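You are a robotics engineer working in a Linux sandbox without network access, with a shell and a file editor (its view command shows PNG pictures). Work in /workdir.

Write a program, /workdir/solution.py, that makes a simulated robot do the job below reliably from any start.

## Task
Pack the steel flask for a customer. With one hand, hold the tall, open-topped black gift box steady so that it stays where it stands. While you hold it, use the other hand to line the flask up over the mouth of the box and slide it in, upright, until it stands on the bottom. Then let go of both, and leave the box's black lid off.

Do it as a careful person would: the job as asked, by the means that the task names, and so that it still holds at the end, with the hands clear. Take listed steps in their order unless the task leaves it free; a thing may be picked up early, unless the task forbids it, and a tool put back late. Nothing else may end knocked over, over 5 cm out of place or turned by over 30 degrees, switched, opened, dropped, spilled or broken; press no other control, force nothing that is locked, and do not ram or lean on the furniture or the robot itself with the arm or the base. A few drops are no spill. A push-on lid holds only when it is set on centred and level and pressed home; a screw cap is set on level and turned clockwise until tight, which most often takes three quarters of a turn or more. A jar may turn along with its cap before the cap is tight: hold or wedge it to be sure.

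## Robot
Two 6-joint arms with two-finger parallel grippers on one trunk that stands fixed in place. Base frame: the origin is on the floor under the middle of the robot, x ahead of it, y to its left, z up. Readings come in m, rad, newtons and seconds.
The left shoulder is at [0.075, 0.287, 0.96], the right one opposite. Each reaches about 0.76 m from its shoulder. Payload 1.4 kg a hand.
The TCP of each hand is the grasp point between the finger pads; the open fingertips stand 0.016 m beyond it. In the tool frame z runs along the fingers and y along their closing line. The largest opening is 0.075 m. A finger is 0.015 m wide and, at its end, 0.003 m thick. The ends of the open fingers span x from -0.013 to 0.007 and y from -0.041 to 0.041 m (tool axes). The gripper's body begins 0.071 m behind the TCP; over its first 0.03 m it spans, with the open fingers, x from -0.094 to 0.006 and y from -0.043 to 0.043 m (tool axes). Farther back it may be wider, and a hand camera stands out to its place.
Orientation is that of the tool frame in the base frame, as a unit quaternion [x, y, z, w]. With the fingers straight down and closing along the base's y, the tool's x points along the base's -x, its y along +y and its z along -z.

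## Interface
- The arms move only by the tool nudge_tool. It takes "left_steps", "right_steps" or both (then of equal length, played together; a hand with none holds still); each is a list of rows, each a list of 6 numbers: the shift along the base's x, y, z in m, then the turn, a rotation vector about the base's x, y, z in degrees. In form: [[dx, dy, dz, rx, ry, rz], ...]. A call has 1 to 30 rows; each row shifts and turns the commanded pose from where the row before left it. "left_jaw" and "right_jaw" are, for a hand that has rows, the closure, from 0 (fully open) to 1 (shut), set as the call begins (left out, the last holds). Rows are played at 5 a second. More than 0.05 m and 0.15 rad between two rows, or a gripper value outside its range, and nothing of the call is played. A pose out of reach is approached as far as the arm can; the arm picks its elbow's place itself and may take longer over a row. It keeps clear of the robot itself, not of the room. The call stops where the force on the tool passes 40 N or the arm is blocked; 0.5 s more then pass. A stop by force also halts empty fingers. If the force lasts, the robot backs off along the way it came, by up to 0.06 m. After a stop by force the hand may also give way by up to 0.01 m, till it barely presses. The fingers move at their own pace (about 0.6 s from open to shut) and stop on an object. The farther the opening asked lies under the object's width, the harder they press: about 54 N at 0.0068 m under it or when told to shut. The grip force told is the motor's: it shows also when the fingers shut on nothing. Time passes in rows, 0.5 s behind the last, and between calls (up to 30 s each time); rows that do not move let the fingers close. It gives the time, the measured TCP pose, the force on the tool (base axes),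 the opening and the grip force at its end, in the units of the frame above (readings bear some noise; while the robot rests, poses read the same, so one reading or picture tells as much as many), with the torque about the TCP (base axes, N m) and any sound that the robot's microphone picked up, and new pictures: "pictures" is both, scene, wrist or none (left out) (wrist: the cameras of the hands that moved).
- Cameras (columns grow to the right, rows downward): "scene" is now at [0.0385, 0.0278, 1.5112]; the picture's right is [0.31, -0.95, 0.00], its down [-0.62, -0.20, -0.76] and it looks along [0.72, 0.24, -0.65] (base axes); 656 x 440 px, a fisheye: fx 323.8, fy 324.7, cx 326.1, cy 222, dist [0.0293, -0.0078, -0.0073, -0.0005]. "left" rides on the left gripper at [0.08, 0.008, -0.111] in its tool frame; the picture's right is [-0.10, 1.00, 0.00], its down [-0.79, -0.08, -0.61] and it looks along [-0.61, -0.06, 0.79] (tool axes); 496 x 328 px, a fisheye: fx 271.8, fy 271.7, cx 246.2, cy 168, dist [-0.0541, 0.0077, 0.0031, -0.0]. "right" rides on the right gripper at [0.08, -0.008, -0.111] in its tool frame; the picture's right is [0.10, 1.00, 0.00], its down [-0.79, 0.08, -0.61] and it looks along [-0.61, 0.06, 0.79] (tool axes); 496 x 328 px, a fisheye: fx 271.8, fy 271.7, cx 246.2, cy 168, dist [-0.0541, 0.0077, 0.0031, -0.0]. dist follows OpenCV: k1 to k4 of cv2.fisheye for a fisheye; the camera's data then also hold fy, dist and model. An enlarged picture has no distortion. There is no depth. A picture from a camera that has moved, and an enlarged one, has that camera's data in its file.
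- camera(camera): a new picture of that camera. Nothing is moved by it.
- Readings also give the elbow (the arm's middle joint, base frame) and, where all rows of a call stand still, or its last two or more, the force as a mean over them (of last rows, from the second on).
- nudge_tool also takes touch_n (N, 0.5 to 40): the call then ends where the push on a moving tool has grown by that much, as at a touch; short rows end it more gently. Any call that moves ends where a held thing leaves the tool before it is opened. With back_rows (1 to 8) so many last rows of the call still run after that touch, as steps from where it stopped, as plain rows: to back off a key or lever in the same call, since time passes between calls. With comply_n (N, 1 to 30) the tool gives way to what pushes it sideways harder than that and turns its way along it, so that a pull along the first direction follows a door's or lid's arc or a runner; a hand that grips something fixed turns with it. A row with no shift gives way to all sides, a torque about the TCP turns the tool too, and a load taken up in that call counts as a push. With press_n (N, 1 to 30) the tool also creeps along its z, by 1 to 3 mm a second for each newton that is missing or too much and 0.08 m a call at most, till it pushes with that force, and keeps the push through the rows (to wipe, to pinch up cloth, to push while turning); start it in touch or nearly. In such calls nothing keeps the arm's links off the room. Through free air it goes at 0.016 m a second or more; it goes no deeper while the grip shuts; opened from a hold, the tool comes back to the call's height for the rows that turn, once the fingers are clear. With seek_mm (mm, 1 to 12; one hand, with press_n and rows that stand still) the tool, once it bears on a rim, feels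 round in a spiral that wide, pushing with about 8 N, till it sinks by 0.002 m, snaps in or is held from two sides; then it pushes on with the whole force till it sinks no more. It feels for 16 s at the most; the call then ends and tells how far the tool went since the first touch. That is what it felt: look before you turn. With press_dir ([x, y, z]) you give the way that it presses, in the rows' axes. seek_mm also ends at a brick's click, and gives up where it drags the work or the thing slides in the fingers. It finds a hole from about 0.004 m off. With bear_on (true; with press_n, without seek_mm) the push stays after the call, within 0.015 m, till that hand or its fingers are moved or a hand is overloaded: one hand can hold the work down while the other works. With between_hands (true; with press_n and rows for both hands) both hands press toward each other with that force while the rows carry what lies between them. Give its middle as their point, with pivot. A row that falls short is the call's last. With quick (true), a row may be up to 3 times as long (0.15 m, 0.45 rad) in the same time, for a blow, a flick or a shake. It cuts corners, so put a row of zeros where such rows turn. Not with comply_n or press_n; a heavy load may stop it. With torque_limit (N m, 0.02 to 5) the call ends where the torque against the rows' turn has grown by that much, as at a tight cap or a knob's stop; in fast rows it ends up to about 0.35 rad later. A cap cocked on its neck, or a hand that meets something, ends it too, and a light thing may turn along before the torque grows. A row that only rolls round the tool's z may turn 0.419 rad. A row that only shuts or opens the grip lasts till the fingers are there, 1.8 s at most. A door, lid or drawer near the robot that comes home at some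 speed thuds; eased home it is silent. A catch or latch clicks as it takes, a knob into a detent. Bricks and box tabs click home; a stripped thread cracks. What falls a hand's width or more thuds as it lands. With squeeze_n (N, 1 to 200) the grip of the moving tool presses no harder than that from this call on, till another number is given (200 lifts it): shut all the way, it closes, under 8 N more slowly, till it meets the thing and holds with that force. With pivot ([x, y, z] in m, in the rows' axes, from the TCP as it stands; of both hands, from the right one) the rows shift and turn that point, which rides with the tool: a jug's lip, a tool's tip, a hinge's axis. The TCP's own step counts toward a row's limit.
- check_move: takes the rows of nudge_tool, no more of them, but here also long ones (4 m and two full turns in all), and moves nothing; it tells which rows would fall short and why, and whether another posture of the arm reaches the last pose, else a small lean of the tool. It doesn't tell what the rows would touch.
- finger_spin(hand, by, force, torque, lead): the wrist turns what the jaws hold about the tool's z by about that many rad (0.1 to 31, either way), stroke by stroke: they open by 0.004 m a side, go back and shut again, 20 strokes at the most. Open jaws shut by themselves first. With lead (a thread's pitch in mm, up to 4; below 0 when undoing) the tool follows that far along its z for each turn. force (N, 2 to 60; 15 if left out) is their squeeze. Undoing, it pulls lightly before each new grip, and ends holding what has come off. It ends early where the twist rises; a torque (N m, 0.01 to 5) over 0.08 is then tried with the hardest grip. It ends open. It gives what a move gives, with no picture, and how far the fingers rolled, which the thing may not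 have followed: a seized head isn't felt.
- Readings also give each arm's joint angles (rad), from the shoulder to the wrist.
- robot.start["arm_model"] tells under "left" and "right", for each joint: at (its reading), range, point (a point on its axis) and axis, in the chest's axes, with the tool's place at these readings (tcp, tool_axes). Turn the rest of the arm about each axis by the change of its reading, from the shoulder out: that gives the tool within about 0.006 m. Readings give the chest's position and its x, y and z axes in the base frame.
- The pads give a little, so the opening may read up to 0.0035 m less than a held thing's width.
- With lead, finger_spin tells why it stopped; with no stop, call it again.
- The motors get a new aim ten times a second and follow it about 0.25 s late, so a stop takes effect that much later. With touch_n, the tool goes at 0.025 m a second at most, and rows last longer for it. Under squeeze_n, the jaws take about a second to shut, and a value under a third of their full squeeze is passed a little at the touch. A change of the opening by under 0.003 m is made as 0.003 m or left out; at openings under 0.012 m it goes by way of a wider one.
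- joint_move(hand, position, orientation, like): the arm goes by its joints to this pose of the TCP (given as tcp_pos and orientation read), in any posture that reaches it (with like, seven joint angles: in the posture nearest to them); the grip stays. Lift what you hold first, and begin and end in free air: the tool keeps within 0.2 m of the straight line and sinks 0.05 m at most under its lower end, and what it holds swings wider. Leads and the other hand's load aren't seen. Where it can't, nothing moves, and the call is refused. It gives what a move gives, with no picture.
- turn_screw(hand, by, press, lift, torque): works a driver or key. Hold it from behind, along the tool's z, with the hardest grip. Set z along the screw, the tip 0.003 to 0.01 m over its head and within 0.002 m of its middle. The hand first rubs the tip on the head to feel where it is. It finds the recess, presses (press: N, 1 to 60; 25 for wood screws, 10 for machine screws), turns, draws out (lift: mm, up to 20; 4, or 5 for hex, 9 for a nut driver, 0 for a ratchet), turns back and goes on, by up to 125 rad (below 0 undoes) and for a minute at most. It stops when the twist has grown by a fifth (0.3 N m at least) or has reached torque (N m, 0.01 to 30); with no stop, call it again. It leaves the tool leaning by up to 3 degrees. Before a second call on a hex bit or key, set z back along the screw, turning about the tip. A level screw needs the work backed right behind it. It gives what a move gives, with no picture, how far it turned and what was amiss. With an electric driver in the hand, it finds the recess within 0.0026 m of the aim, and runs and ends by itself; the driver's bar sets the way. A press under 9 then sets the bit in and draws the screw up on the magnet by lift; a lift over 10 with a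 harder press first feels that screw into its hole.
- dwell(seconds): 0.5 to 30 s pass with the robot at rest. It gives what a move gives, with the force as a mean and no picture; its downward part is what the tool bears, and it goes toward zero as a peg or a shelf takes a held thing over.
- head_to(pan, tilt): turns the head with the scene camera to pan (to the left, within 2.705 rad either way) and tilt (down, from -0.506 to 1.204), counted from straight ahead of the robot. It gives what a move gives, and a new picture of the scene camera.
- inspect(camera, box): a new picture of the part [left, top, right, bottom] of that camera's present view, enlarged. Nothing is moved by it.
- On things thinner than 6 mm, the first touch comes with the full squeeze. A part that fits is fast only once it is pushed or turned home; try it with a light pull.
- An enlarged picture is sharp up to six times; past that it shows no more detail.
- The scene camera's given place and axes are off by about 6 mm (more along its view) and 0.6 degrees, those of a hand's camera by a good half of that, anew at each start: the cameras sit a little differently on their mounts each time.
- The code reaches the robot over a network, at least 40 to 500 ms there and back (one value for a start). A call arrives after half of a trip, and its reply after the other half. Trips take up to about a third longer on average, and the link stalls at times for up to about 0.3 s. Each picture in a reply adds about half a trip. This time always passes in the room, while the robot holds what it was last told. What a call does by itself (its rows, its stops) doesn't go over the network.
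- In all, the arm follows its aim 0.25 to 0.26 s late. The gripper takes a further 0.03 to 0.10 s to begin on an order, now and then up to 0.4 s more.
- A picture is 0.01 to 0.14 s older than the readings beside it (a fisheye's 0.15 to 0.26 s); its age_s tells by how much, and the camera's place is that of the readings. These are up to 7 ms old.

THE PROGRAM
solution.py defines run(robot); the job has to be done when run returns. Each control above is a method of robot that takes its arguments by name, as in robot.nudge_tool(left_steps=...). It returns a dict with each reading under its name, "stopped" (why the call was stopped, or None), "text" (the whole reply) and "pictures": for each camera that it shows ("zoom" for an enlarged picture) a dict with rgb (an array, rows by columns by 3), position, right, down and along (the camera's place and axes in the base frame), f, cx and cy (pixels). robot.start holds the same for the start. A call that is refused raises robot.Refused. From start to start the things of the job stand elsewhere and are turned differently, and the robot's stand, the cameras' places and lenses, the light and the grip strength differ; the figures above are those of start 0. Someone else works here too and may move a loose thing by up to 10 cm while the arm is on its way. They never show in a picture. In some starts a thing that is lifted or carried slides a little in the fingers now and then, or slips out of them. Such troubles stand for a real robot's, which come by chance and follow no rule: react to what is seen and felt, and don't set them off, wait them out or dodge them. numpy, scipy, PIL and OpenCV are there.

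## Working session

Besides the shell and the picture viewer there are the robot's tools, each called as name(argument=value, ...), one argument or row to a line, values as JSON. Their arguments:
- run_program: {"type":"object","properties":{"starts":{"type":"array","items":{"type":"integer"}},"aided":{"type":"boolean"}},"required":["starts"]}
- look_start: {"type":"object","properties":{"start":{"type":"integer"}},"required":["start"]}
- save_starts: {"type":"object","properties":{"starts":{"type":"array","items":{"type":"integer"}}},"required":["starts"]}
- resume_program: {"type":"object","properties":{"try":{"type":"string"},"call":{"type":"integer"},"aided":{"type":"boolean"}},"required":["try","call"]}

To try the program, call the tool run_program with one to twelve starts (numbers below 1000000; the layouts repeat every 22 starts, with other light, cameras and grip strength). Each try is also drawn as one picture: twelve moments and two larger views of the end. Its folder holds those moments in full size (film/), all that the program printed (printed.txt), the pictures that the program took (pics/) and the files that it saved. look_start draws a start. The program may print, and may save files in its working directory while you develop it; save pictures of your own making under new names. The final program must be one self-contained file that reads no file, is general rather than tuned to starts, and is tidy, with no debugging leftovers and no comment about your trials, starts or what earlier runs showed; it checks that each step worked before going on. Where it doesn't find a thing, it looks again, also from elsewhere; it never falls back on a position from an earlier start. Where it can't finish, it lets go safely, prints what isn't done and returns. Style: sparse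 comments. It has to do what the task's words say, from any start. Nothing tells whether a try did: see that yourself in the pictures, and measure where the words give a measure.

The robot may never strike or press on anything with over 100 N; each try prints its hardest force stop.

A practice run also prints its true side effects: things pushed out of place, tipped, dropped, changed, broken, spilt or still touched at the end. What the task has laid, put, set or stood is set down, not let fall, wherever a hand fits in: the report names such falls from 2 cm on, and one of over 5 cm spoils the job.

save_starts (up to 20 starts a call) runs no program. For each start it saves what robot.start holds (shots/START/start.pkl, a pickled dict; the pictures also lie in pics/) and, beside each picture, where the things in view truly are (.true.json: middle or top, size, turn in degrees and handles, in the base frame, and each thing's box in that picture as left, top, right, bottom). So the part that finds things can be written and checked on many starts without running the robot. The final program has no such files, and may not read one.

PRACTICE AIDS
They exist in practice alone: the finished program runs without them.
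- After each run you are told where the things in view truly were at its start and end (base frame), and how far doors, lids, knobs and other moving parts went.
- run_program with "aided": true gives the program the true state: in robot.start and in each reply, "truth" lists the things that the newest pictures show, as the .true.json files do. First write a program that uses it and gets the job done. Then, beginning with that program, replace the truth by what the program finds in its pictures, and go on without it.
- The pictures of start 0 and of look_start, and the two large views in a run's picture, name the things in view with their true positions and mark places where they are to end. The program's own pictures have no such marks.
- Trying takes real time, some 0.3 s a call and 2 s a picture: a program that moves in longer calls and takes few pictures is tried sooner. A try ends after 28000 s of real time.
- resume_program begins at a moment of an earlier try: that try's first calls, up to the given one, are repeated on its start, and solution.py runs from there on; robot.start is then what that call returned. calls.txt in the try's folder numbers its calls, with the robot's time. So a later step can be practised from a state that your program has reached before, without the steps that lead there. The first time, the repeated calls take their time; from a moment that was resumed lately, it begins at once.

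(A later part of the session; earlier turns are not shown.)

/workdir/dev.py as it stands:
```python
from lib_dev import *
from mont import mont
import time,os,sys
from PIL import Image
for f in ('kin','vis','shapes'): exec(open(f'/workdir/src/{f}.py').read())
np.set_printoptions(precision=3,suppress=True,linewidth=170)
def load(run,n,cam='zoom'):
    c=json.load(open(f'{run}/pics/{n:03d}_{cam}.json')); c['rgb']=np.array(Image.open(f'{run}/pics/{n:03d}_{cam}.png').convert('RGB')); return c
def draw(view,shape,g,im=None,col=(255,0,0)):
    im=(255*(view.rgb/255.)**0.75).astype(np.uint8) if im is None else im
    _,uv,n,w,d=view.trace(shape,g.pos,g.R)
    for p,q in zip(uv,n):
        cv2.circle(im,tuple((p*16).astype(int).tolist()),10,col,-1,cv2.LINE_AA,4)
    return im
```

```bash
cd /workdir && cat src/plan.py src/job.py src/rec.py show.py; ls runs | tail -30
```

```text
CAP_GRIP = 0.005


class Hold:
    """A way to hold the box by one end: end is 0 or pi, skew the hand's angle to the long way."""

    def __init__(self, end, skew, pitch, depth):
        self.end, self.skew, self.pitch, self.depth = end, skew, pitch, depth
        ahead = 0.012 if skew == 0 else 0.005
        aside = -0.5 * np.tan(skew) * (ahead + 0.015 + BOX_HALF[1] * abs(np.sin(skew)))
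        pos = -heading(end) * BOX_HALF[0] + heading(end + skew) * ahead + heading(end + skew + np.pi / 2) * aside
        self.grip = Pose(pos - UP * depth, tool_axes(end + skew, pitch))


def upright(thing):
    return Pose(thing.pos, turn(UP * yaw_of(thing.R[:, 0])))


def backed(tool, back, up=0.0, vertical=UP):
    return tool.shifted(vertical * up - back * unit(np.cross(tool.R[:, 1], vertical)))


def cap_grip(top, yaw, pitch):
    return Pose(top - UP * CAP_GRIP, tool_axes(yaw, pitch))


def posture(arm, poses, opening):
    """The arm's balls at each pose and a cost that grows near its limits, or None if one is out of reach."""
    balls, cost = [], 0.0
    for pose in poses:
        q = arm.reach(pose)
        if q is None:
            return None
        room = min(arm.chain.margin(q), 0.4 * (q[2] - 0.24))
        cost = max(cost, 5 * max(0, 1 - room / 0.22) ** 2)
        balls.append(arm.balls(q, opening))
    return balls, cost


def crowding(gap, wanted):
    return 4 * max(0, 1 - gap / wanted) ** 2


def hold_options(arm, box, flask, lid):
    table, options = box.pos[2] - BOX_HEIGHT, []
    for end in (0, np.pi):
        if abs(wrap(yaw_of(box.R[:, 0]) + end - arm.bearing(box.pos))) > 100 * DEG:
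            continue
        for skew, pitch, depth in itertools.product((0, -9, 9, -17, 17), (8, 16, 24, 30), (0.03, 0.06, 0.085)):
            hold = Hold(end, skew * DEG, pitch * DEG, depth)
            tool = box * hold.grip
            found = posture(arm, [tool, backed(tool, 0.045)], OPEN)
            if found is None:
                continue
            balls, cost = found
            swept = np.vstack(balls)
            cost += abs(skew) / 12 + (skew / 17) ** 2 + abs(pitch - 16) / 40 + 0.7 * (depth > 0.03)
            cost += crowding((swept[:, 2] - swept[:, 3]).min() - table - 0.015, 0.02) + crowding(flask_gap(swept, flask), 0.02)
            cost += crowding(box_gap(balls[0][8:], box.shifted(UP * 0.1)), 0.008)
            cost += 0 if lid is None else crowding(box_gap(swept, lid), 0.02)
            options.append((cost, hold, balls[0]))
    return options


class Packing:
    """A way to bring the flask down. Where reach is short it enters with a slight lean toward the shoulder."""

    def __init__(self, bearing, yaw, pitch, lean=0.0, swing=0.0):
        self.bearing, self.yaw, self.pitch, self.lean, self.swing = bearing, yaw, pitch, lean, swing

    def axis(self, depth):
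        lean = self.lean * np.clip(1 - depth / 0.05, 0, 1)
        return UP * np.cos(lean) - heading(self.bearing) * np.sin(lean)

    def hand_yaw(self, depth):
        return self.bearing + self.yaw + self.swing * np.clip((depth - 0.03) / 0.09, 0, 1)

    def tool(self, mouth, depth):
        foot = Pose(mouth - UP * depth, between(UP, self.axis(depth)))
        return foot * cap_grip(UP * FLASK_HEIGHT, self.hand_yaw(depth), self.pitch)


def pack_options(arm, box, flask):
    bearing, options = arm.bearing(box.pos), []
    for pitch in np.arange(-5, 21, 5) * DEG:
        pick = posture(arm, [backed(cap_grip(flask.pos, arm.bearing(flask.pos), pitch), back) for back in (0, 0.05)], OPEN)
        low = {yaw: posture(arm, [Packing(bearing, yaw * DEG, pitch).tool(box.pos, BOX_HEIGHT)], 0.058) for yaw in range(-60, 61, 15)}
        for yaw, lean in itertools.product(low, (0, 3, 6)):
            high = pick and posture(arm, [Packing(bearing, yaw * DEG, pitch, lean * DEG).tool(box.pos, -0.02)], OPEN)
            for swing in (0, -15, 15, -30, 30):
                if high and low.get(yaw + swing):
                    balls, cost = low[yaw + swing]
                    cost += 0.4 * pick[1] + high[1] + abs(yaw) / 100 + abs(swing) / 20 + abs(pitch / DEG - 15) / 15 + lean / 4
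                    options.append((cost, Packing(bearing, yaw * DEG, pitch, lean * DEG, swing * DEG), balls[0]))
    return sorted(options, key=lambda o: o[0])[:150]


def cheapest(options):
    return min(options, key=lambda o: o[0], default=(np.inf, None))


def best_packing(packs, holder_balls):
    return cheapest((cost + crowding(ball_gap(balls[:8], holder_balls), 0.012) + 2 * crowding(ball_gap(balls[8:], holder_balls), 0.03), packing)
                    for cost, packing, balls in packs)


def best_hold(holder, packs, box, flask, lid):
    options = sorted(hold_options(holder, box, flask, lid), key=lambda o: o[0])[:40]
    return cheapest((cost + best_packing(packs, balls)[0], hold) for cost, hold, balls in options)


def best_pick(arm, flask, box, packing, other_balls):
    """The cost and the hand's yaw of the best way to take the flask."""
    bearing, options = arm.bearing(flask.pos), []
    for offset in np.arange(-60, 61, 10) * DEG:
        tool = cap_grip(flask.pos, bearing + offset, packing.pitch)
        found = posture(arm, [tool, backed(tool, 0.05), tool.shifted(UP * 0.15)], OPEN)
        if found:
            swept = np.vstack(found[0])
            cost = found[1] + 0.5 * abs(offset - 0.4 * packing.yaw)
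            options.append((cost + 2 * crowding(box_gap(swept, box), 0.03) + 2 * crowding(ball_gap(swept, other_balls), 0.04), bearing + offset))
    return cheapest(options)


BOX_SQUEEZE, FLASK_SQUEEZE = 12, 45
HALF_TURNS = [turn(UP * a) for a in np.arange(8) * np.pi / 8]
FLASK_BOUNDS = cuboid((-0.036, 0.036), (-0.036, 0.036), (0.008, -FLASK_HEIGHT - 0.008))
CAP_BOUNDS = cuboid((-0.03, 0.03), (-0.03, 0.03), (0.006, -0.08))


class Moved(Trouble):
    """A thing isn't where it was last seen."""


class Job:
    def __init__(self, robot):
        self.rig = Rig(robot)
        self.holder, self.packer = self.rig.right, self.rig.left
        self.box = self.flask = self.lid = None
        self.table = 0.8

    def rise(self, arm):
        now = arm.pose
        arm.go(Pose(now.pos + UP * 0.03, tool_axes(0, 82 * DEG)), Pose(now.pos + UP * 0.1, tool_axes(0, 55 * DEG)), rest=0, step=0.03)

    def park(self, arm):
        yaw = -arm.mirror * 22 * DEG
        arm.go(Pose(arm.chain.points[0] * [1, 1, 0] + 0.36 * heading(yaw) + UP * 1.16, tool_axes(yaw, 12 * DEG)))

    def find(self, shape, height, bounds, turns, tiles, enough, hidden=()):
        """Scans the counter, then confirms and measures the best places in a close picture."""
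        places = [g for tile in tiles for g in scan(tile.behind(hidden), shape, self.table + height, turns)]
        tried = []
        for place in sorted(places, key=lambda g: -g.support):
            if len(tried) < 3 and all(np.linalg.norm(place.pos - p) > 0.03 for p in tried):
                tried.append(place.pos)
                view = self.rig.look(place.at(bounds)).hide(hidden)
                found = search(view, shape, Guess(*upright(place), 0.012, 0.01, 0.1), 0.008, depths=(-0.012, 0, 0.012))
                if found.support > enough:
                    return found
        return None

    def survey(self, box_too=True):
        self.rig.turn_head(0.0, 0.92)
        tiles = [self.rig.look(cuboid((0.3, 0.68), ys, (self.table, self.table + 0.19))) for ys in ((-0.02, 0.38), (-0.38, 0.08))]
        if box_too:
            self.box = self.find(box_outline, BOX_HEIGHT, box_corners(0.012), HALF_TURNS, tiles, 0.55)
            if self.box is None:
                raise Trouble("the box isn't in sight")
            self.table = self.box.pos[2] - BOX_HEIGHT
            lids = [scan(t.behind([self.box.at(box_corners())]), lid_outline, self.table + LID_HEIGHT, HALF_TURNS)[0] for t in tiles]
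            self.lid = max((g for g in lids if g.support > 0.45), key=lambda g: g.support, default=None)
        self.flask = self.find(flask_outline, FLASK_HEIGHT, FLASK_BOUNDS, [np.eye(3)], tiles, 0.33, [self.box.at(box_corners())])
        if self.flask is None:
            raise Trouble("the flask isn't in sight")

    def overlook(self, arm, tool, thing):
        """Goes to a pose above everything on the counter from which the hand's camera sees the thing."""
        bearing = arm.bearing(thing.pos)
        yaw = bearing + np.clip(wrap(yaw_of(tool.R[:, 2]) - bearing), -40 * DEG, 40 * DEG)
        pos = backed(tool, 0.06).pos * [1, 1, 0] + UP * (self.table + FLASK_HEIGHT + 0.06)
        poses = [Pose(pos - heading(yaw) * back, tool_axes(yaw, pitch * DEG)) for back in (0, 0.03, 0.06, 0.09) for pitch in (45, 38)]
        cost, pose = cheapest((found[1] + 0.3 * k, p) for k, p in enumerate(poses) if (found := posture(arm, [p], OPEN)))
        if pose is None:
            raise Trouble("a thing is out of reach")
        arm.go(pose)

    def sight(self, arm, shape, bounds, expected, wide):
        if wide:
            view = arm.look(expected.at(bounds * [1.6, 1.6, 1] + UP * 0.02))
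            found = search(view, shape, Guess(*expected, 0.015, 0.06), 0.04, np.linspace(-0.024, 0.024, 5), np.linspace(-0.09, 0.09, 5))
        else:
            view = arm.look(expected.at(bounds))
            found = search(view, shape, Guess(*expected, 0.005, 0.02), 0.012, (-0.006, 0, 0.006), (-0.02, 0, 0.02))
        if found.support < 0.35:
            raise Moved("a thing isn't where it was")
        return found

    def approach(self, arm, shape, bounds, thing, grip, stages):
        """Closes in by stages (back, up, tolerance), looking after each. Gives the thing's pose as this arm reads it."""
        self.overlook(arm, grip(thing), thing)
        seen = self.sight(arm, shape, bounds, thing, True)
        for k, (back, up, within) in enumerate(stages):
            arm.settle(backed(grip(seen), back, up, seen.R[:, 2]), within)
            seen = self.sight(arm, shape, bounds, seen, k == 0)
        return seen

    def hold_box(self):
        arm = self.holder
        _, hold = best_hold(arm, pack_options(self.packer, self.box, self.flask), upright(self.box), self.flask, self.lid)
        note('hold', skew=hold.skew / DEG, pitch=hold.pitch / DEG, depth=hold.depth)
        stages = [(0.055, 0.015, 0.02), (0.036, 0, 0.002), (0, 0, 0.0015)]
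        seen = self.approach(arm, box_outline, box_corners(0.006), self.box, lambda box: box * hold.grip, stages)
        arm.grip(BOX_SQUEEZE)
        self.box_by_holder = self.sight(arm, box_outline, box_corners(0.006), seen, False)

    def take_flask(self):
        arm = self.packer
        _, self.packing = best_packing(pack_options(arm, self.box, self.flask), self.holder.balls())
        _, yaw = best_pick(arm, self.flask, self.box, self.packing, self.holder.balls())
        note('packing', **vars(self.packing))

        def grip(flask):
            return Pose(flask.pos, between(UP, flask.R[:, 2])) * cap_grip(np.zeros(3), yaw, self.packing.pitch)

        stages = [(0.06, 0.02, 0.02), (0.03, 0.002, 0.006), (0, 0, 0.0013)]
        seen = self.approach(arm, flask_outline, CAP_BOUNDS, self.flask, grip, stages)
        self.to_scene = Pose(self.flask.pos, between(seen.R[:, 2], self.flask.R[:, 2])) * Pose(-seen.pos)
        arm.grip(FLASK_SQUEEZE)
        self.held = arm.pose.inverse() * self.sight(arm, flask_outline, CAP_BOUNDS, seen, False)

    def tool_for(self, foot, axis, yaw):
        """The tool's pose, as its arm reads it, that puts the held flask's foot and axis there."""
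        now = self.to_scene * self.packer.pose
        R = between(now.R @ self.held.R[:, 2], axis) @ now.R
        R = turn(axis * wrap(yaw + np.pi / 2 - yaw_of(self.to_scene.R.T @ R[:, 1]))) @ R
        return self.to_scene.inverse() * Pose(foot - R @ self.held.at(-UP * FLASK_HEIGHT), R)

    def measure(self, wide=False):
        arm = self.packer
        view = arm.look((arm.pose * self.held).at(CAP_BOUNDS)).hide([(self.to_scene.inverse() * self.box).at(box_corners(0.002))])
        self.held = arm.pose.inverse() * search(view, flask_outline, Guess(*(arm.pose * self.held), 0.003, 0.03), 0.012)
        expected = self.to_scene * arm.pose * self.held
        view = self.rig.look(np.vstack([expected.at(FLASK_BOUNDS), self.box.at(box_corners(0.006))]))
        self.box = search(view.behind(flask_solids(expected)), box_outline, Guess(*self.box, 0.002, 0.015), 0.008)
        view = view.behind(near_walls(self.box, view.origin))
        if wide:
            flask = search(view, flask_outline, Guess(*expected, 0.012, 0.04), 0.03, (-0.015, 0, 0.015), np.linspace(-0.06, 0.06, 5))
        else:
            flask = search(view, flask_outline, Guess(*expected, 0.004, 0.02), 0.008)
        to_holder = self.box_by_holder * self.box.inverse()
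        view = self.holder.look(self.box_by_holder.at(cuboid((-0.045, 0.045), (-0.036, 0.036), (-0.07, 0.05))))
        self.box_by_holder = search(view, box_outline, Guess(*self.box_by_holder, 0.003, 0.02), 0.005)
        to_holder = self.box_by_holder * self.box.inverse()
        side = search(view.behind([self.box_by_holder.at(box_corners())]), flask_outline, Guess(*(to_holder * flask), 0.004, 0.01), 0.008)
        good = side.support > 0.42
        side = to_holder.inverse() * side
        for k, f in (('scene', flask), ('side', side)):
            f = self.box.inverse() * f
            note('rel', by=k, foot=f.at(-UP * FLASK_HEIGHT) * 1000, tilt=f.R[:2, 2] / DEG)
        flask = side if good and not wide else flask
        self.to_scene = Pose(flask.pos, between(expected.R[:, 2], flask.R[:, 2])) * Pose(-expected.pos) * self.to_scene
        self.flask = flask
        return self.box.inverse().at(flask.at(-UP * FLASK_HEIGHT))

    def goal(self, depth, aside=0.0):
        axis = between(UP, self.box.R[:, 2]) @ self.packing.axis(depth)
        return self.tool_for(self.box.at(-UP * depth) + aside, axis, self.packing.hand_yaw(depth))

    def pack(self):
        arm = self.packer
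        up = self.to_scene.R.T @ self.flask.R[:, 2]
        arm.go(arm.aim.shifted(up * 0.03), step=0.012)
        near = self.goal(-0.025, -0.04 * heading(self.packing.bearing))
        arm.go(arm.aim.shifted(up * 0.18), near)
        self.measure(True)
        for _ in range(2):
            arm.settle(self.goal(-0.01), 0.0015, tries=3)
            foot = self.measure()
        for depth in (0.012, 0.06, 0.12, 0.16, 0.178):
            arm.go(arm.corrected(self.goal(depth)), step=0.006)
            foot = self.measure()
        arm.open(0.053)
        arm.go(arm.aim.shifted(UP * 0.04), step=0.012)
        self.holder.open()
        self.holder.go(backed(self.holder.aim, 0.05), step=0.012)

    def run(self):
        for arm in (self.holder, self.packer):
            self.rise(arm)
            self.park(arm)
            arm.calibrate()
        self.survey()
        self.hold_box()
        self.take_flask()
        self.pack()


def run(robot):
    try:
        Job(robot).run()
    except Trouble as why:
        print(f"Not done: {why}")


import pickle as _pickle, traceback as _tb, time as _time
LOG = []
def note(kind, **kw):
    LOG.append((kind, kw, None))
class _Rec:
    n = 0
    def __init__(s, r):
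        s._r = r; s.start = r.start; s.Refused = r.Refused; _Rec.n = 0
        LOG.clear(); LOG.append(('start', {}, s._slim(r.start)))
    def _slim(s, rep):
        rep = dict(rep)
        rep['pictures'] = {k: {a: b for a, b in v.items() if a != 'rgb'} for k, v in (rep.get('pictures') or {}).items()}
        return rep
    def __getattr__(s, n):
        f = getattr(s._r, n)
        def g(**kw):
            rep = f(**kw)
            if n == 'inspect':
                rep['pictures']['zoom']['index'] = (_Rec.n, kw['camera']); _Rec.n += 1
            LOG.append((n, dict(kw, where=[f.name for f in _tb.extract_stack()[:-2]][-6:]), s._slim(rep))); return rep
        return g
_vinit = View.__init__
def _init(self, pic):
    _vinit(self, pic); self.index = pic.get('index')
View.__init__ = _init
_search = search
def search(view, shape, prior, *a, **k):
    g = _search(view, shape, prior, *a, **k)
    note('search', index=view.index, cam=(view.origin, view.axes), hidden=np.packbits(view.hidden), shape=shape.__name__,
         prior=(prior.pos, prior.R, prior.info), a=a, k=k, out=(g.pos, g.R, g.info, g.support), where=[f.name for f in _tb.extract_stack()[:-1]][-2:])
    return g
_follow = Arm.follow
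def _f(self, poses, *a, **k):
    r = _follow(self, poses, *a, **k)
    note('aim', side=self.side, lag=(self.pose.pos - poses[-1].pos) * 1000, twist=turn_vec(self.pose.R @ poses[-1].R.T) / DEG)
    return r
Arm.follow = _f
_tinit = Trouble.__init__
def _ti(self, *a):
    _tinit(self, *a); note('trouble', what=type(self).__name__, text=a)
Trouble.__init__ = _ti
_run = run
def run(robot):
    try:
        _run(_Rec(robot))
    finally:
        _pickle.dump(LOG, open('log.pkl', 'wb'))
from dev import *
def zooms(run): return sorted(int(os.path.basename(f)[:3]) for f in glob.glob(run+'/pics/*zoom.png'))
def log(run): return pickle.load(open(run+'/log.pkl','rb'))
def view_of(run,k):
    v=View(load(run,zooms(run)[k['index'][0]])); v.origin,v.axes=k['cam']; v.hidden=np.unpackbits(k['hidden'])[:v.hidden.size].reshape(v.hidden.shape); return v
def tru(rep): return {a['name']:a for a in (rep.get('truth') or [])}
def f1(v): return '['+' '.join(f'{x:.1f}' for x in v)+']'
def f0(v): return '['+' '.join(f'{x:.0f}' for x in v)+']'
def text(run,lo=0,hi=9999,kinds='mstn'):
    L=log(run)
    for i,(n,k,rep) in enumerate(L):
        if not lo<=i<=hi: continue
        if n=='aim':
            if 'm' not in kinds: continue
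            _,kk,r=L[i-1]; h=k['side']
            print(i,f"{r['t']:.0f}s",h[0].upper(),[w for w in kk['where'] if w not in('follow','_f','go','call')][-1],f0(np.array(r[h+'_tcp_pos'])*1000),'lag',f0(k['lag']),'F',f0(r[h+'_force']),f"w{r[h+'_width']*1000:.1f}",r['stopped'] or '')
        elif n=='search':
            if 's' not in kinds: continue
            p,R,_=k['prior']; P,Q,_,s=k['out']
            print(i,'  ',k['index'][1],k['shape'][:-8],'d',f1((P-p)*1000),f1(turn_vec(Q@R.T)/DEG),f's{s:.2f}')
        elif n=='inspect':
            T=tru(rep)
            if 't' in kinds and k['camera']=='scene' and 'steel flask' in T and 'tall gift box' in T:
                b,f=T['tall gift box'],T['steel flask']; d=(np.array(f['centre'])-b['centre'])@turn(UP*(b['yaw']%180)*DEG)*1000
                print(i,'   TRUE box',f0(np.array(b['centre'])*1000),b['yaw'],b['tilt'],'flask rel',f1(d-[0,0,181]),f['tilt'])
        elif rep is None and 'n' in kinds: print(i,'  ',n,*[f'{a}={f1(b) if isinstance(b,np.ndarray) else round(b,3) if isinstance(b,float) else b}' for a,b in k.items() if not isinstance(b,(Pose,dict))])
def pics(run,idx,size=440):
    L=log(run); ims=[]
    for i in idx or [i for i,l in enumerate(L) if l[0]=='search']:
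        k=L[i][1]; v=view_of(run,k); im=draw(v,globals()[k['shape']],Pose(*k['out'][:2]))
        im[cv2.Canny(v.hidden*255,1,1)>0]=(0,200,255); im=cv2.resize(im,(size,size*im.shape[0]//im.shape[1]),interpolation=cv2.INTER_AREA)
        cv2.putText(im,f"{i} {k['out'][3]:.2f}",(3,14),0,0.5,(0,255,0),1); ims.append(im)
    mont(ims,'/workdir/pics/m.png')
if __name__=='__main__':
    run=glob.glob(f'/workdir/runs/*{sys.argv[1]}')
    run=sorted(run)[-1]
    if sys.argv[2:3]==['p']: pics(run,[int(a) for a in sys.argv[4:]],int(sys.argv[3]))
    else: text(run,*[int(a) for a in sys.argv[3:5]],kinds=(sys.argv[2:3] or ['mstn'])[0])
003_start5
005_start0
005_start1
005_start11
005_start13
005_start15
005_start21
005_start3
005_start6
006_start5
007_start0
007_start10
007_start12
007_start13
007_start3
007_start6
```

```bash
cd /workdir && python3 show.py start3 mstn | tail -75; ls runs/007_start3; cat runs/007_start3/printed.txt
```

```text
84    scene flask d [5.1 3.1 0.4] [0.6 0.5 0.0] s0.16
86    right box d [-0.1 -0.7 0.2] [-0.3 -0.4 -0.2] s0.83
87    right flask d [0.0 0.0 0.0] [0.0 0.0 0.0] s0.00
88    rel by=scene foot=[41.1 -42.0 20.7] tilt=[-2.9 2.9]
89    rel by=side foot=[41.1 -42.0 20.7] tilt=[-2.9 2.9]
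91 80s L settle [493 -79 1158] lag [2 4 -5] F [-3 1 -2] w45.6 
93 81s L settle [496 -78 1156] lag [-0 1 -3] F [1 -1 0] w45.6 
95 82s L settle [499 -76 1150] lag [-1 -0 -6] F [2 -1 -0] w45.6 
97    left flask d [2.4 -0.9 -1.0] [-0.1 -0.8 -0.0] s0.14
98    TRUE box [501 -57 883] -19.0 0 flask rel [21.1 -27.6 5.0] 33
99    scene box d [-0.0 -1.3 0.1] [-0.1 -0.0 0.0] s0.54
100    scene flask d [-7.2 -4.6 -7.7] [-0.5 0.2 -0.0] s0.13
102    right box d [-0.0 -0.7 -0.0] [-0.0 -0.0 -0.2] s0.83
103    right flask d [0.0 0.0 0.0] [0.0 0.0 0.0] s0.00
104    rel by=scene foot=[2.0 9.1 -2.4] tilt=[0.3 -0.6]
105    rel by=side foot=[2.0 9.1 -2.4] tilt=[0.3 -0.6]
107 86s L settle [503 -70 1162] lag [-1 1 -8] F [-8 4 -6] w45.6 
109 87s L settle [504 -70 1163] lag [-0 1 -8] F [-6 3 -6] w45.6 
111    left flask d [0.0 -0.5 0.4] [0.1 -0.0 0.0] s0.15
112    TRUE box [501 -57 883] -19.0 0 flask rel [18.4 -34.9 18.0] 33
113    scene box d [0.1 -0.0 0.1] [0.1 -0.0 0.0] s0.54
114    scene flask d [-0.4 -2.1 -1.0] [-1.2 -0.3 -0.0] s0.10
116    right box d [-0.0 -0.1 -0.0] [0.0 -0.0 -0.1] s0.83
117    right flask d [0.0 0.0 0.0] [0.0 0.0 0.0] s0.00
118    rel by=scene foot=[-2.9 4.5 9.2] tilt=[0.6 -0.8]
119    rel by=side foot=[-2.9 4.5 9.2] tilt=[0.6 -0.8]
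121 91s L pack [507 -70 1131] lag [2 -2 -18] F [6 -4 1] w45.6 
123    left flask d [2.3 1.1 0.9] [0.2 -1.3 -0.1] s0.15
124    TRUE box [501 -57 883] -19.0 0 flask rel [19.0 -36.8 -13.0] 35
125    scene box d [0.1 -0.0 0.0] [0.0 0.0 -0.0] s0.53
126    scene flask d [-3.3 -3.9 -3.8] [-0.8 0.2 -0.0] s0.15
128    right box d [-0.0 0.0 -0.0] [-0.0 -0.0 -0.0] s0.83
129    right flask d [0.0 0.0 0.0] [0.0 0.0 0.0] s0.00
130    rel by=scene foot=[-2.5 7.1 -25.8] tilt=[-0.1 -0.4]
131    rel by=side foot=[-2.5 7.1 -25.8] tilt=[-0.1 -0.4]
133 96s L pack [507 -61 1098] lag [2 -1 -17] F [7 -3 -0] w45.6 
135    left flask d [-0.7 0.6 -1.0] [-0.1 -0.2 -0.0] s0.16
136    TRUE box [501 -57 883] -19.0 0 flask rel [21.7 -47.5 -45.0] 35
137    scene box d [-0.0 -0.1 -0.0] [0.0 0.0 -0.1] s0.52
138    scene flask d [0.4 0.1 0.3] [-0.4 0.0 -0.0] s0.11
140    right box d [0.0 -0.0 -0.0] [0.0 0.0 -0.0] s0.83
141    right flask d [0.0 0.0 0.0] [0.0 0.0 0.0] s0.00
142    rel by=scene foot=[-1.5 -0.8 -59.4] tilt=[0.7 -0.2]
143    rel by=side foot=[-1.5 -0.8 -59.4] tilt=[0.7 -0.2]
145 101s L pack [511 -54 1047] lag [3 2 -7] F [5 -1 -0] w45.6 
147    left flask d [0.3 0.2 0.6] [0.1 -1.0 -0.1] s0.18
148    TRUE box [501 -58 883] -19.0 0 flask rel [18.3 -59.3 -95.0] 35
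149    scene box d [-0.3 -1.3 -0.1] [0.1 -0.0 -0.1] s0.51
150    scene flask d [-1.2 -1.6 -0.8] [-0.2 0.0 -0.0] s0.08
152    right box d [-0.4 -0.9 -0.2] [-0.0 -0.2 0.1] s0.79
153    right flask d [0.0 0.0 0.0] [0.0 0.0 0.0] s0.00
154    rel by=scene foot=[-8.6 -4.2 -110.6] tilt=[2.7 -0.1]
155    rel by=side foot=[-8.6 -4.2 -110.6] tilt=[2.7 -0.1]
157 106s L pack [520 -48 1023] lag [11 8 17] F [-2 2 3] w45.6 
159    left flask d [-0.5 -0.5 -0.1] [-0.1 -0.1 -0.0] s0.23
160    TRUE box [500 -61 883] -19.0 0 flask rel [11.5 -73.3 -118.0] 35
161    scene box d [-0.6 -3.5 0.0] [0.1 -0.0 -0.4] s0.30
162    scene flask d [-1.8 -7.8 0.1] [-0.5 0.2 -0.0] s0.08
164    right box d [-0.8 -2.8 -1.1] [0.2 1.2 0.1] s0.74
165    right flask d [0.0 0.0 0.0] [0.0 0.0 0.0] s0.00
166    rel by=scene foot=[-18.0 -3.5 -135.8] tilt=[4.0 -0.7]
167    rel by=side foot=[-18.0 -3.5 -135.8] tilt=[4.0 -0.7]
169 112s L pack [526 -45 999] lag [24 11 35] F [1 4 6] w45.6 
171    left flask d [1.2 1.4 1.1] [0.5 -1.0 -0.0] s0.30
172    TRUE box [500 -69 883] -21.0 0 flask rel [12.1 -87.5 -141.0] 36
173    scene box d [2.2 4.5 1.4] [1.3 -0.4 0.6] s0.28
174    scene flask d [0.3 -0.3 0.5] [0.2 0.0 0.0] s0.09
176    right box d [-0.3 -6.5 0.8] [0.1 -1.1 -1.3] s0.68
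177    right flask d [0.0 0.0 0.0] [0.0 0.0 0.0] s0.00
178    rel by=scene foot=[-25.3 -3.3 -160.1] tilt=[4.5 -0.7]
179    rel by=side foot=[-25.3 -3.3 -160.1] tilt=[4.5 -0.7]
181 116s L open [517 -51 988] lag [14 5 24] F [0 3 3] w53.2 
183 117s L pack [511 -51 996] lag [8 5 -8] F [-3 2 -2] w53.5 
185 120s R open [466 -46 919] lag [-2 -2 -3] F [-1 1 -1] w75.1 
187 122s R pack [422 -27 919] lag [2 1 -3] F [3 2 -2] w75.1 
calls.txt
film
film.png
log.pkl
pics
printed.txt
solution.py
```

View /workdir/runs/007_start3/film.png

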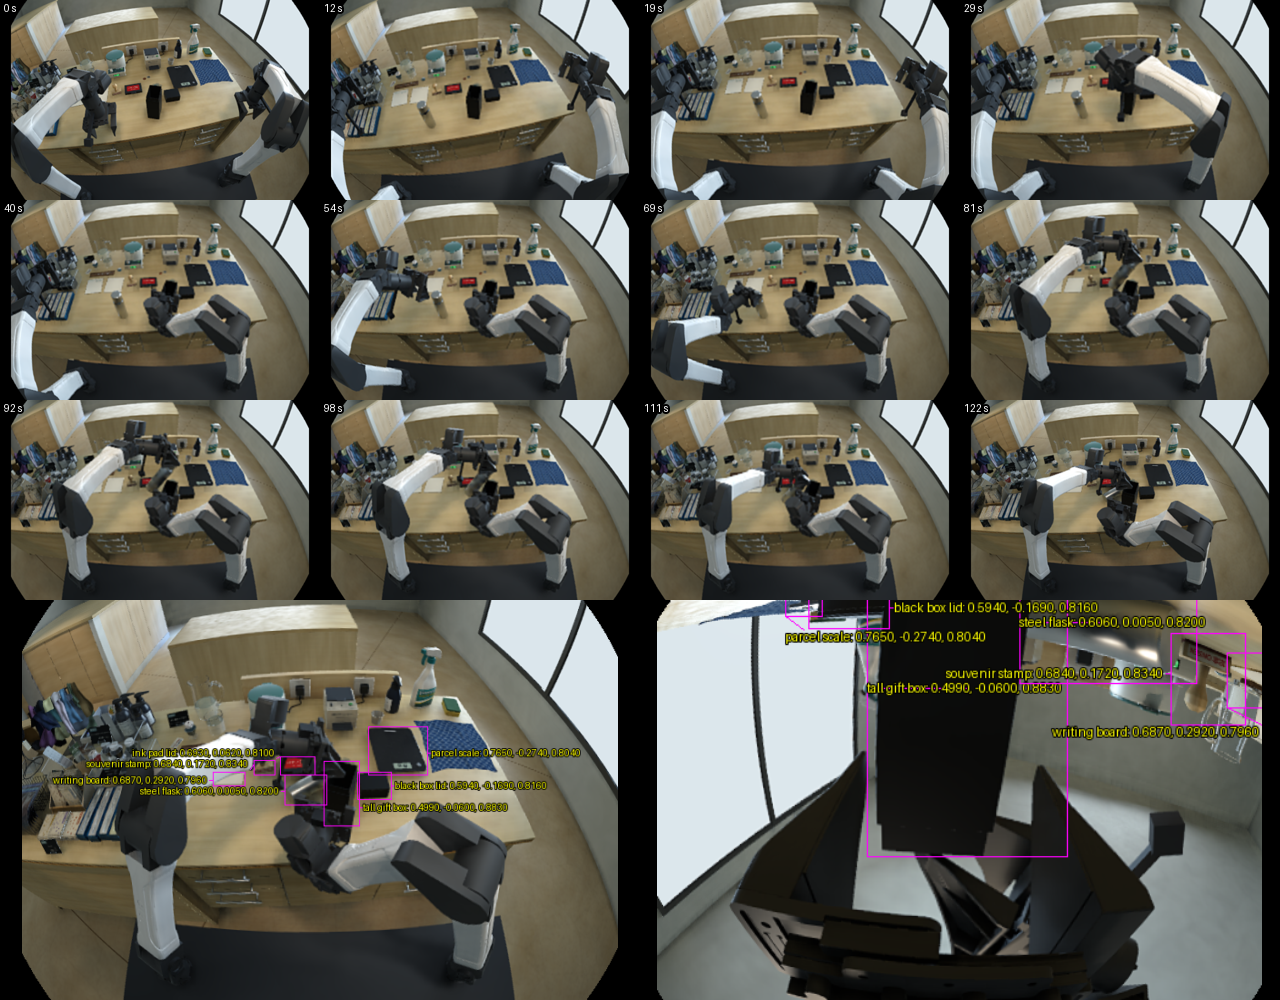

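```bash
cd /workdir && python3 show.py start3 mstn 40 90; echo ------; python3 show.py start10 mstn 40 200; echo -----; python3 show.py start12 mstn 15 200
```

```text
40 43s R settle [466 -42 917] lag [-2 -0 -3] F [-0 -2 -1] w75.1 
42 44s R settle [467 -42 919] lag [-1 1 -3] F [1 -0 -1] w75.1 
44 45s R settle [467 -42 920] lag [-0 2 -2] F [2 2 -0] w75.1 
46    right box d [-0.3 0.4 1.1] [-0.1 -0.1 -0.3] s0.85
48 49s R grip [467 -42 920] lag [-1 1 -2] F [1 1 -0] w62.9 
50    right box d [0.6 0.2 0.6] [-0.1 -0.2 -0.1] s0.85
51    packing bearing=-0.668 yaw=-0.785 pitch=0.175 lean=0.0 swing=0.0
53 54s L overlook [402 234 1050] lag [-1 2 -0] F [-2 1 -2] w75.1 
55    left flask d [4.5 -7.3 -6.6] [2.0 -1.5 0.0] s0.51
57 58s L settle [409 222 1002] lag [2 -1 4] F [-1 -0 2] w75.1 
59    left flask d [0.3 2.4 3.7] [0.3 0.3 0.0] s0.60
61 60s L settle [428 212 976] lag [-3 1 -3] F [-4 1 1] w75.1 
63 61s L settle [434 210 985] lag [-2 0 -2] F [-1 1 -1] w75.1 
65    left flask d [-1.8 -1.8 -0.7] [-0.3 -0.4 -0.0] s0.67
67 63s L settle [455 194 981] lag [-3 2 -2] F [-2 0 0] w75.1 
69 65s L settle [456 191 980] lag [-2 2 -3] F [-2 1 0] w75.1 
71    left flask d [-0.0 -0.8 -0.5] [0.3 0.1 0.0] s0.60
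73 69s L grip [456 190 981] lag [-2 1 -2] F [-1 1 -0] w45.6 
75    left flask d [0.5 0.8 0.2] [-0.4 0.3 -0.0] s0.65
77 71s L pack [454 189 996] lag [-3 1 -17] F [1 -0 -4] w45.6 
79 76s L pack [478 -34 1164] lag [8 7 -10] F [-5 2 -5] w45.6 
81    left flask d [-1.9 4.8 5.5] [1.5 0.4 0.0] s0.23
82    TRUE box [501 -56 883] -18.0 0 flask rel [51.4 -54.8 15.0] 26
83    scene box d [0.2 -1.0 0.3] [-0.1 -0.0 -0.1] s0.58
84    scene flask d [5.1 3.1 0.4] [0.6 0.5 0.0] s0.16
86    right box d [-0.1 -0.7 0.2] [-0.3 -0.4 -0.2] s0.83
87    right flask d [0.0 0.0 0.0] [0.0 0.0 0.0] s0.00
88    rel by=scene foot=[41.1 -42.0 20.7] tilt=[-2.9 2.9]
89    rel by=side foot=[41.1 -42.0 20.7] tilt=[-2.9 2.9]
------
40 43s R grip [380 -38 920] lag [0 0 -3] F [-0 2 -0] w69.7 
42    right box d [1.1 -0.7 0.8] [-0.1 0.0 0.2] s0.62
43    packing bearing=-0.796 yaw=-0.785 pitch=0.262 lean=0.0 swing=-0.262
45 48s L overlook [378 245 1044] lag [0 3 -0] F [-1 1 -2] w75.0 
47    left flask d [-0.8 3.0 15.0] [-0.5 -2.3 -0.0] s0.58
49 51s L settle [377 241 1014] lag [1 -1 1] F [2 -2 2] w75.0 
51    left flask d [-4.4 1.0 5.9] [-0.3 0.8 -0.0] s0.69
53 53s L settle [392 231 998] lag [-4 2 -4] F [-3 1 -1] w75.0 
55 55s L settle [397 229 1002] lag [-4 2 -4] F [-2 0 -1] w75.0 
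57    left flask d [-3.1 -1.6 -0.5] [-0.9 -0.9 -0.0] s0.67
59 57s L settle [420 210 1001] lag [-3 2 -4] F [-4 1 -0] w75.0 
61 58s L settle [420 210 1002] lag [-1 1 -3] F [0 1 -1] w75.0 
63 59s L settle [420 210 1002] lag [-0 1 -2] F [2 0 -0] w75.0 
65 60s L settle [419 210 1002] lag [0 1 -1] F [1 -1 -1] w75.0 
67    left flask d [-0.8 -0.7 -0.7] [0.2 0.1 0.0] s0.63
69 65s L grip [419 210 1002] lag [-0 1 -1] F [-0 1 0] w45.6 
71    left flask d [0.5 1.2 0.1] [-0.7 0.1 -0.0] s0.67
73 68s L pack [416 209 1027] lag [-2 -0 -6] F [1 -1 0] w11.4 stopped in row 4 (left hand): the held thing left the tool; the commanded pose is now the measured one
74    trouble what=Trouble text=('the left arm was stopped: stopped in row 4 (left hand): the held thing left the tool; the commanded pose is now the measured one',)
-----
15    scene box d [0.7 -0.8 -1.7] [0.1 0.1 -0.0] s0.77
16    TRUE box [411 -296 881] 177.0 0 flask rel [-94.2 -437.5 -176.0] 0
17    scene flask d [1.9 0.5 -2.4] [0.3 -0.3 -0.0] s0.56
18    hold skew=9.0 pitch=24.0 depth=0.03
20 26s R overlook [326 -306 1028] lag [2 -3 5] F [0 -1 2] w75.1 
22    right box d [3.0 0.1 26.9] [-4.8 -3.7 1.1] s0.77
24 28s R settle [331 -303 957] lag [-0 0 1] F [1 2 3] w75.1 
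26    right box d [-14.5 2.8 6.6] [-1.7 4.1 1.6] s0.62
28 30s R settle [335 -305 954] lag [-2 0 -3] F [-2 1 -2] w75.1 
30 31s R settle [337 -305 960] lag [-1 0 -2] F [-1 -1 -1] w75.1 
32    right box d [2.1 1.7 -1.6] [-0.4 0.4 0.6] s0.57
34 32s R settle [371 -299 953] lag [-3 -0 -4] F [-3 -1 -1] w75.1 
36 33s R settle [374 -299 957] lag [-3 -1 -4] F [-2 -1 -2] w75.1 
38    right box d [0.7 1.8 -1.2] [0.4 -1.0 0.5] s0.60
40 37s R grip [374 -298 957] lag [-3 -0 -4] F [-2 -2 0] w68.0 
42    right box d [2.8 -0.3 2.8] [1.4 -2.5 -0.4] s0.74
43    packing bearing=-1.028 yaw=-0.262 pitch=0.0 lean=0.0 swing=-0.524
45 42s L overlook [480 166 1024] lag [-2 1 0] F [-4 2 -2] w75.1 
47    left flask d [-0.8 -1.3 6.0] [3.2 -0.4 0.0] s0.52
49 44s L settle [485 160 992] lag [1 -1 3] F [0 -1 2] w75.1 
51    left flask d [11.2 -0.3 4.6] [-1.7 0.7 0.0] s0.69
53 46s L settle [515 151 970] lag [-3 1 -2] F [-4 2 2] w75.1 
55 47s L settle [520 148 978] lag [-2 1 0] F [-2 1 -1] w75.1 
57    left flask d [-3.9 -3.7 -1.4] [0.1 -0.3 -0.0] s0.55
59 49s L settle [540 130 975] lag [-3 0 3] F [-4 2 1] w75.1 
61 50s L settle [541 131 970] lag [-3 1 2] F [-4 1 1] w75.1 
63 51s L settle [542 131 972] lag [-2 1 2] F [-3 2 1] w75.1 
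65    left flask d [0.2 -2.0 3.1] [0.8 1.2 0.0] s0.57
67 54s L grip [542 131 972] lag [-2 1 2] F [-1 1 -0] w45.2 
69    left flask d [-3.0 4.2 -3.5] [-1.0 -0.9 -0.0] s0.65
71 56s L pack [540 131 976] lag [-5 3 -24] F [-0 -1 -5] w45.2 
73 62s L pack [422 -274 1145] lag [9 9 -13] F [0 4 -0] w45.2 
75    left flask d [0.2 -1.2 1.5] [0.9 0.8 0.0] s0.55
76    TRUE box [412 -298 881] 177.0 0 flask rel [6.4 -45.7 -7.0] 8
77    scene box d [0.5 -1.4 0.4] [-0.2 -0.1 -0.1] s0.79
78    scene flask d [13.1 -3.8 -12.7] [3.0 3.0 0.1] s0.54
80    right box d [-2.3 -1.6 -0.9] [-0.4 0.1 -0.2] s0.58
81    right flask d [-1.4 2.8 0.1] [0.1 0.0 -0.0] s0.55
82    rel by=scene foot=[-18.5 57.8 2.6] tilt=[5.5 -6.1]
83    rel by=side foot=[-20.0 60.9 3.0] tilt=[5.6 -6.2]
85 64s L settle [419 -316 1147] lag [7 6 -21] F [-2 5 -2] w45.0 
87 65s L settle [420 -317 1148] lag [7 1 -29] F [3 -1 -2] w45.0 
89 66s L settle [420 -317 1152] lag [7 -3 -33] F [0 0 -3] w45.0 
91    left flask d [1.2 3.0 1.6] [0.9 -1.3 0.0] s0.20
92    TRUE box [412 -299 881] 177.0 0 flask rel [5.3 -24.8 1.0] 21
93    scene box d [-0.3 -0.7 -0.4] [-0.0 0.0 -0.2] s0.63
94    scene flask d [5.2 0.7 2.2] [0.2 -1.2 -0.0] s0.15
96    right box d [-0.5 -0.4 -0.0] [0.2 -0.4 0.4] s0.77
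97    right flask d [-1.0 2.8 -0.3] [0.2 0.1 0.0] s0.11
98    rel by=scene foot=[14.2 3.8 10.5] tilt=[-2.5 -0.9]
99    rel by=side foot=[13.0 7.2 10.6] tilt=[-2.4 -1.1]
101 69s L settle [418 -316 1153] lag [11 -1 -31] F [2 -2 -2] w45.0 
103 70s L settle [418 -315 1153] lag [15 2 -30] F [7 -7 1] w45.0 
105 71s L settle [418 -316 1152] lag [20 4 -28] F [-6 11 -6] w45.0 
107    left flask d [0.1 0.4 -0.3] [0.1 -0.0 0.0] s0.18
108    TRUE box [412 -299 881] 177.0 0 flask rel [8.3 -24.6 2.0] 21
109    scene box d [0.3 -0.1 -0.2] [0.0 -0.1 0.0] s0.62
110    scene flask d [6.1 5.1 1.3] [1.2 -1.4 0.0] s0.34
112    right box d [1.5 0.4 0.8] [0.2 -0.4 -0.8] s0.72
113    right flask d [0.1 -0.3 0.0] [-0.0 -0.0 -0.0] s0.11
114    rel by=scene foot=[18.0 12.6 12.7] tilt=[-2.5 -1.3]
115    rel by=side foot=[18.1 12.2 12.6] tilt=[-2.5 -1.3]
117 74s L pack [417 -316 1152] lag [30 12 -4] F [6 -1 1] w45.2 
119    left flask d [0.9 1.6 0.1] [0.6 -1.3 0.1] s0.18
120    TRUE box [412 -299 881] 177.0 0 flask rel [8.3 -24.6 2.0] 21
121    scene box d [-0.1 -0.4 -0.0] [0.1 0.1 0.0] s0.65
122    scene flask d [-1.7 0.4 -1.3] [1.0 -0.4 0.1] s0.32
124    right box d [-1.5 -0.5 -0.6] [-0.1 0.1 0.6] s0.77
125    right flask d [-1.2 2.4 -0.4] [0.1 0.1 0.0] s0.09
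126    rel by=scene foot=[23.4 9.0 11.4] tilt=[-4.7 0.6]
127    rel by=side foot=[22.0 11.9 11.3] tilt=[-4.6 0.5]
129 78s L pack [399 -325 1152] lag [25 17 65] F [-1 5 3] w45.2 
131    left flask d [-1.5 -1.2 1.0] [-0.1 0.2 -0.0] s0.16
132    TRUE box [412 -298 881] 177.0 0 flask rel [16.0 -18.2 2.0] 20
133    scene box d [0.4 0.5 -0.1] [-0.0 0.0 0.4] s0.65
134    scene flask d [0.8 4.8 -2.0] [1.2 -0.1 0.1] s0.10
136    right box d [-0.2 0.9 -0.0] [-0.2 -0.0 0.6] s0.78
137    right flask d [-0.2 1.0 -0.3] [0.1 0.0 0.0] s0.02
138    rel by=scene foot=[9.9 -19.2 9.9] tilt=[-5.9 7.4]
139    rel by=side foot=[9.7 -18.0 9.7] tilt=[-5.9 7.3]
141 82s L pack [376 -336 1145] lag [-2 17 161] F [-2 1 13] w45.2 
143    left flask d [-2.6 -5.4 -4.5] [-1.0 0.9 -0.3] s0.13
144    TRUE box [412 -298 880] 178.0 0 flask rel [24.3 -7.2 -0.0] 23
145    scene box d [0.3 0.2 -0.2] [-0.2 0.2 0.2] s0.59
146    scene flask d [2.0 -0.7 1.4] [-0.4 0.1 -0.0] s0.19
148    right box d [0.7 0.2 0.4] [0.3 -0.6 -0.6] s0.75
149    right flask d [0.0 0.3 -0.1] [0.0 0.0 0.0] s0.01
150    rel by=scene foot=[-23.5 -50.0 -0.8] tilt=[-2.2 11.1]
151    rel by=side foot=[-23.5 -49.6 -0.9] tilt=[-2.2 11.0]
153 85s L pack [377 -336 1145] lag [-28 15 197] F [-1 2 13] w45.2 
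155    left flask d [-0.3 -0.2 0.1] [0.3 0.0 -0.0] s0.13
156    TRUE box [411 -298 880] 178.0 0 flask rel [23.3 -7.2 -0.0] 22
157    scene box d [0.2 0.0 -0.2] [-0.1 0.0 0.0] s0.59
158    scene flask d [0.2 -0.1 -0.8] [0.1 -0.2 0.0] s0.19
160    right box d [-0.7 -0.5 0.0] [0.2 -0.5 -0.4] s0.78
161    right flask d [-0.0 -0.0 0.0] [-0.0 -0.0 -0.0] s0.01
162    rel by=scene foot=[-22.1 -49.8 -1.4] tilt=[-2.5 11.0]
163    rel by=side foot=[-22.1 -49.8 -1.4] tilt=[-2.5 11.0]
165 87s L pack [377 -336 1145] lag [-54 14 215] F [-3 1 13] w45.2 
167    left flask d [0.3 -0.4 0.0] [0.0 -0.2 0.1] s0.13
168    TRUE box [411 -298 880] 178.0 0 flask rel [23.3 -7.2 -0.0] 22
169    scene box d [0.2 -0.1 -0.2] [-0.0 0.0 0.0] s0.59
170    scene flask d [-0.2 -0.3 -0.6] [0.2 -0.2 0.1] s0.21
172    right box d [-0.4 0.2 -0.4] [-0.5 0.6 0.8] s0.78
173    right flask d [0.0 0.6 -0.2] [0.0 0.0 0.0] s0.01
174    rel by=scene foot=[-20.9 -50.0 -1.7] tilt=[-2.9 11.0]
175    rel by=side foot=[-20.9 -49.3 -1.8] tilt=[-2.9 11.0]
177 90s L open [381 -344 1066] lag [-49 6 136] F [-1 1 7] w53.3 
179 91s L pack [381 -342 1064] lag [-49 8 94] F [0 1 4] w53.5 
181 93s R open [370 -298 950] lag [-7 0 -10] F [-0 -0 -3] w75.1 
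183 95s R pack [325 -302 952] lag [-3 4 -8] F [5 2 0] w75.1 
```

```bash
cd /workdir && python3 show.py start3 p 420 71 75 81 84 97 100; cp pics/m.png pics/m1.png; python3 show.py start10 p 420 57 67 71; cat runs/007_start10/calls.txt | tail -5; ls runs/007_start10/film runs/007_start3/film
```

```text
34 60.5 s nudge_tool
35 60.8 s inspect
36 64.6 s nudge_tool
37 64.9 s inspect
38 67.5 s nudge_tool
runs/007_start10/film:
00_0s.png
01_6s.png
02_12s.png
03_14s.png
04_19s.png
05_29s.png
06_40s.png
07_48s.png
08_53s.png
09_59s.png
10_65s.png
11_68s.png

runs/007_start3/film:
00_0s.png
01_12s.png
02_19s.png
03_29s.png
04_40s.png
05_54s.png
06_69s.png
07_81s.png
08_92s.png
09_98s.png
10_111s.png
11_122s.png
```

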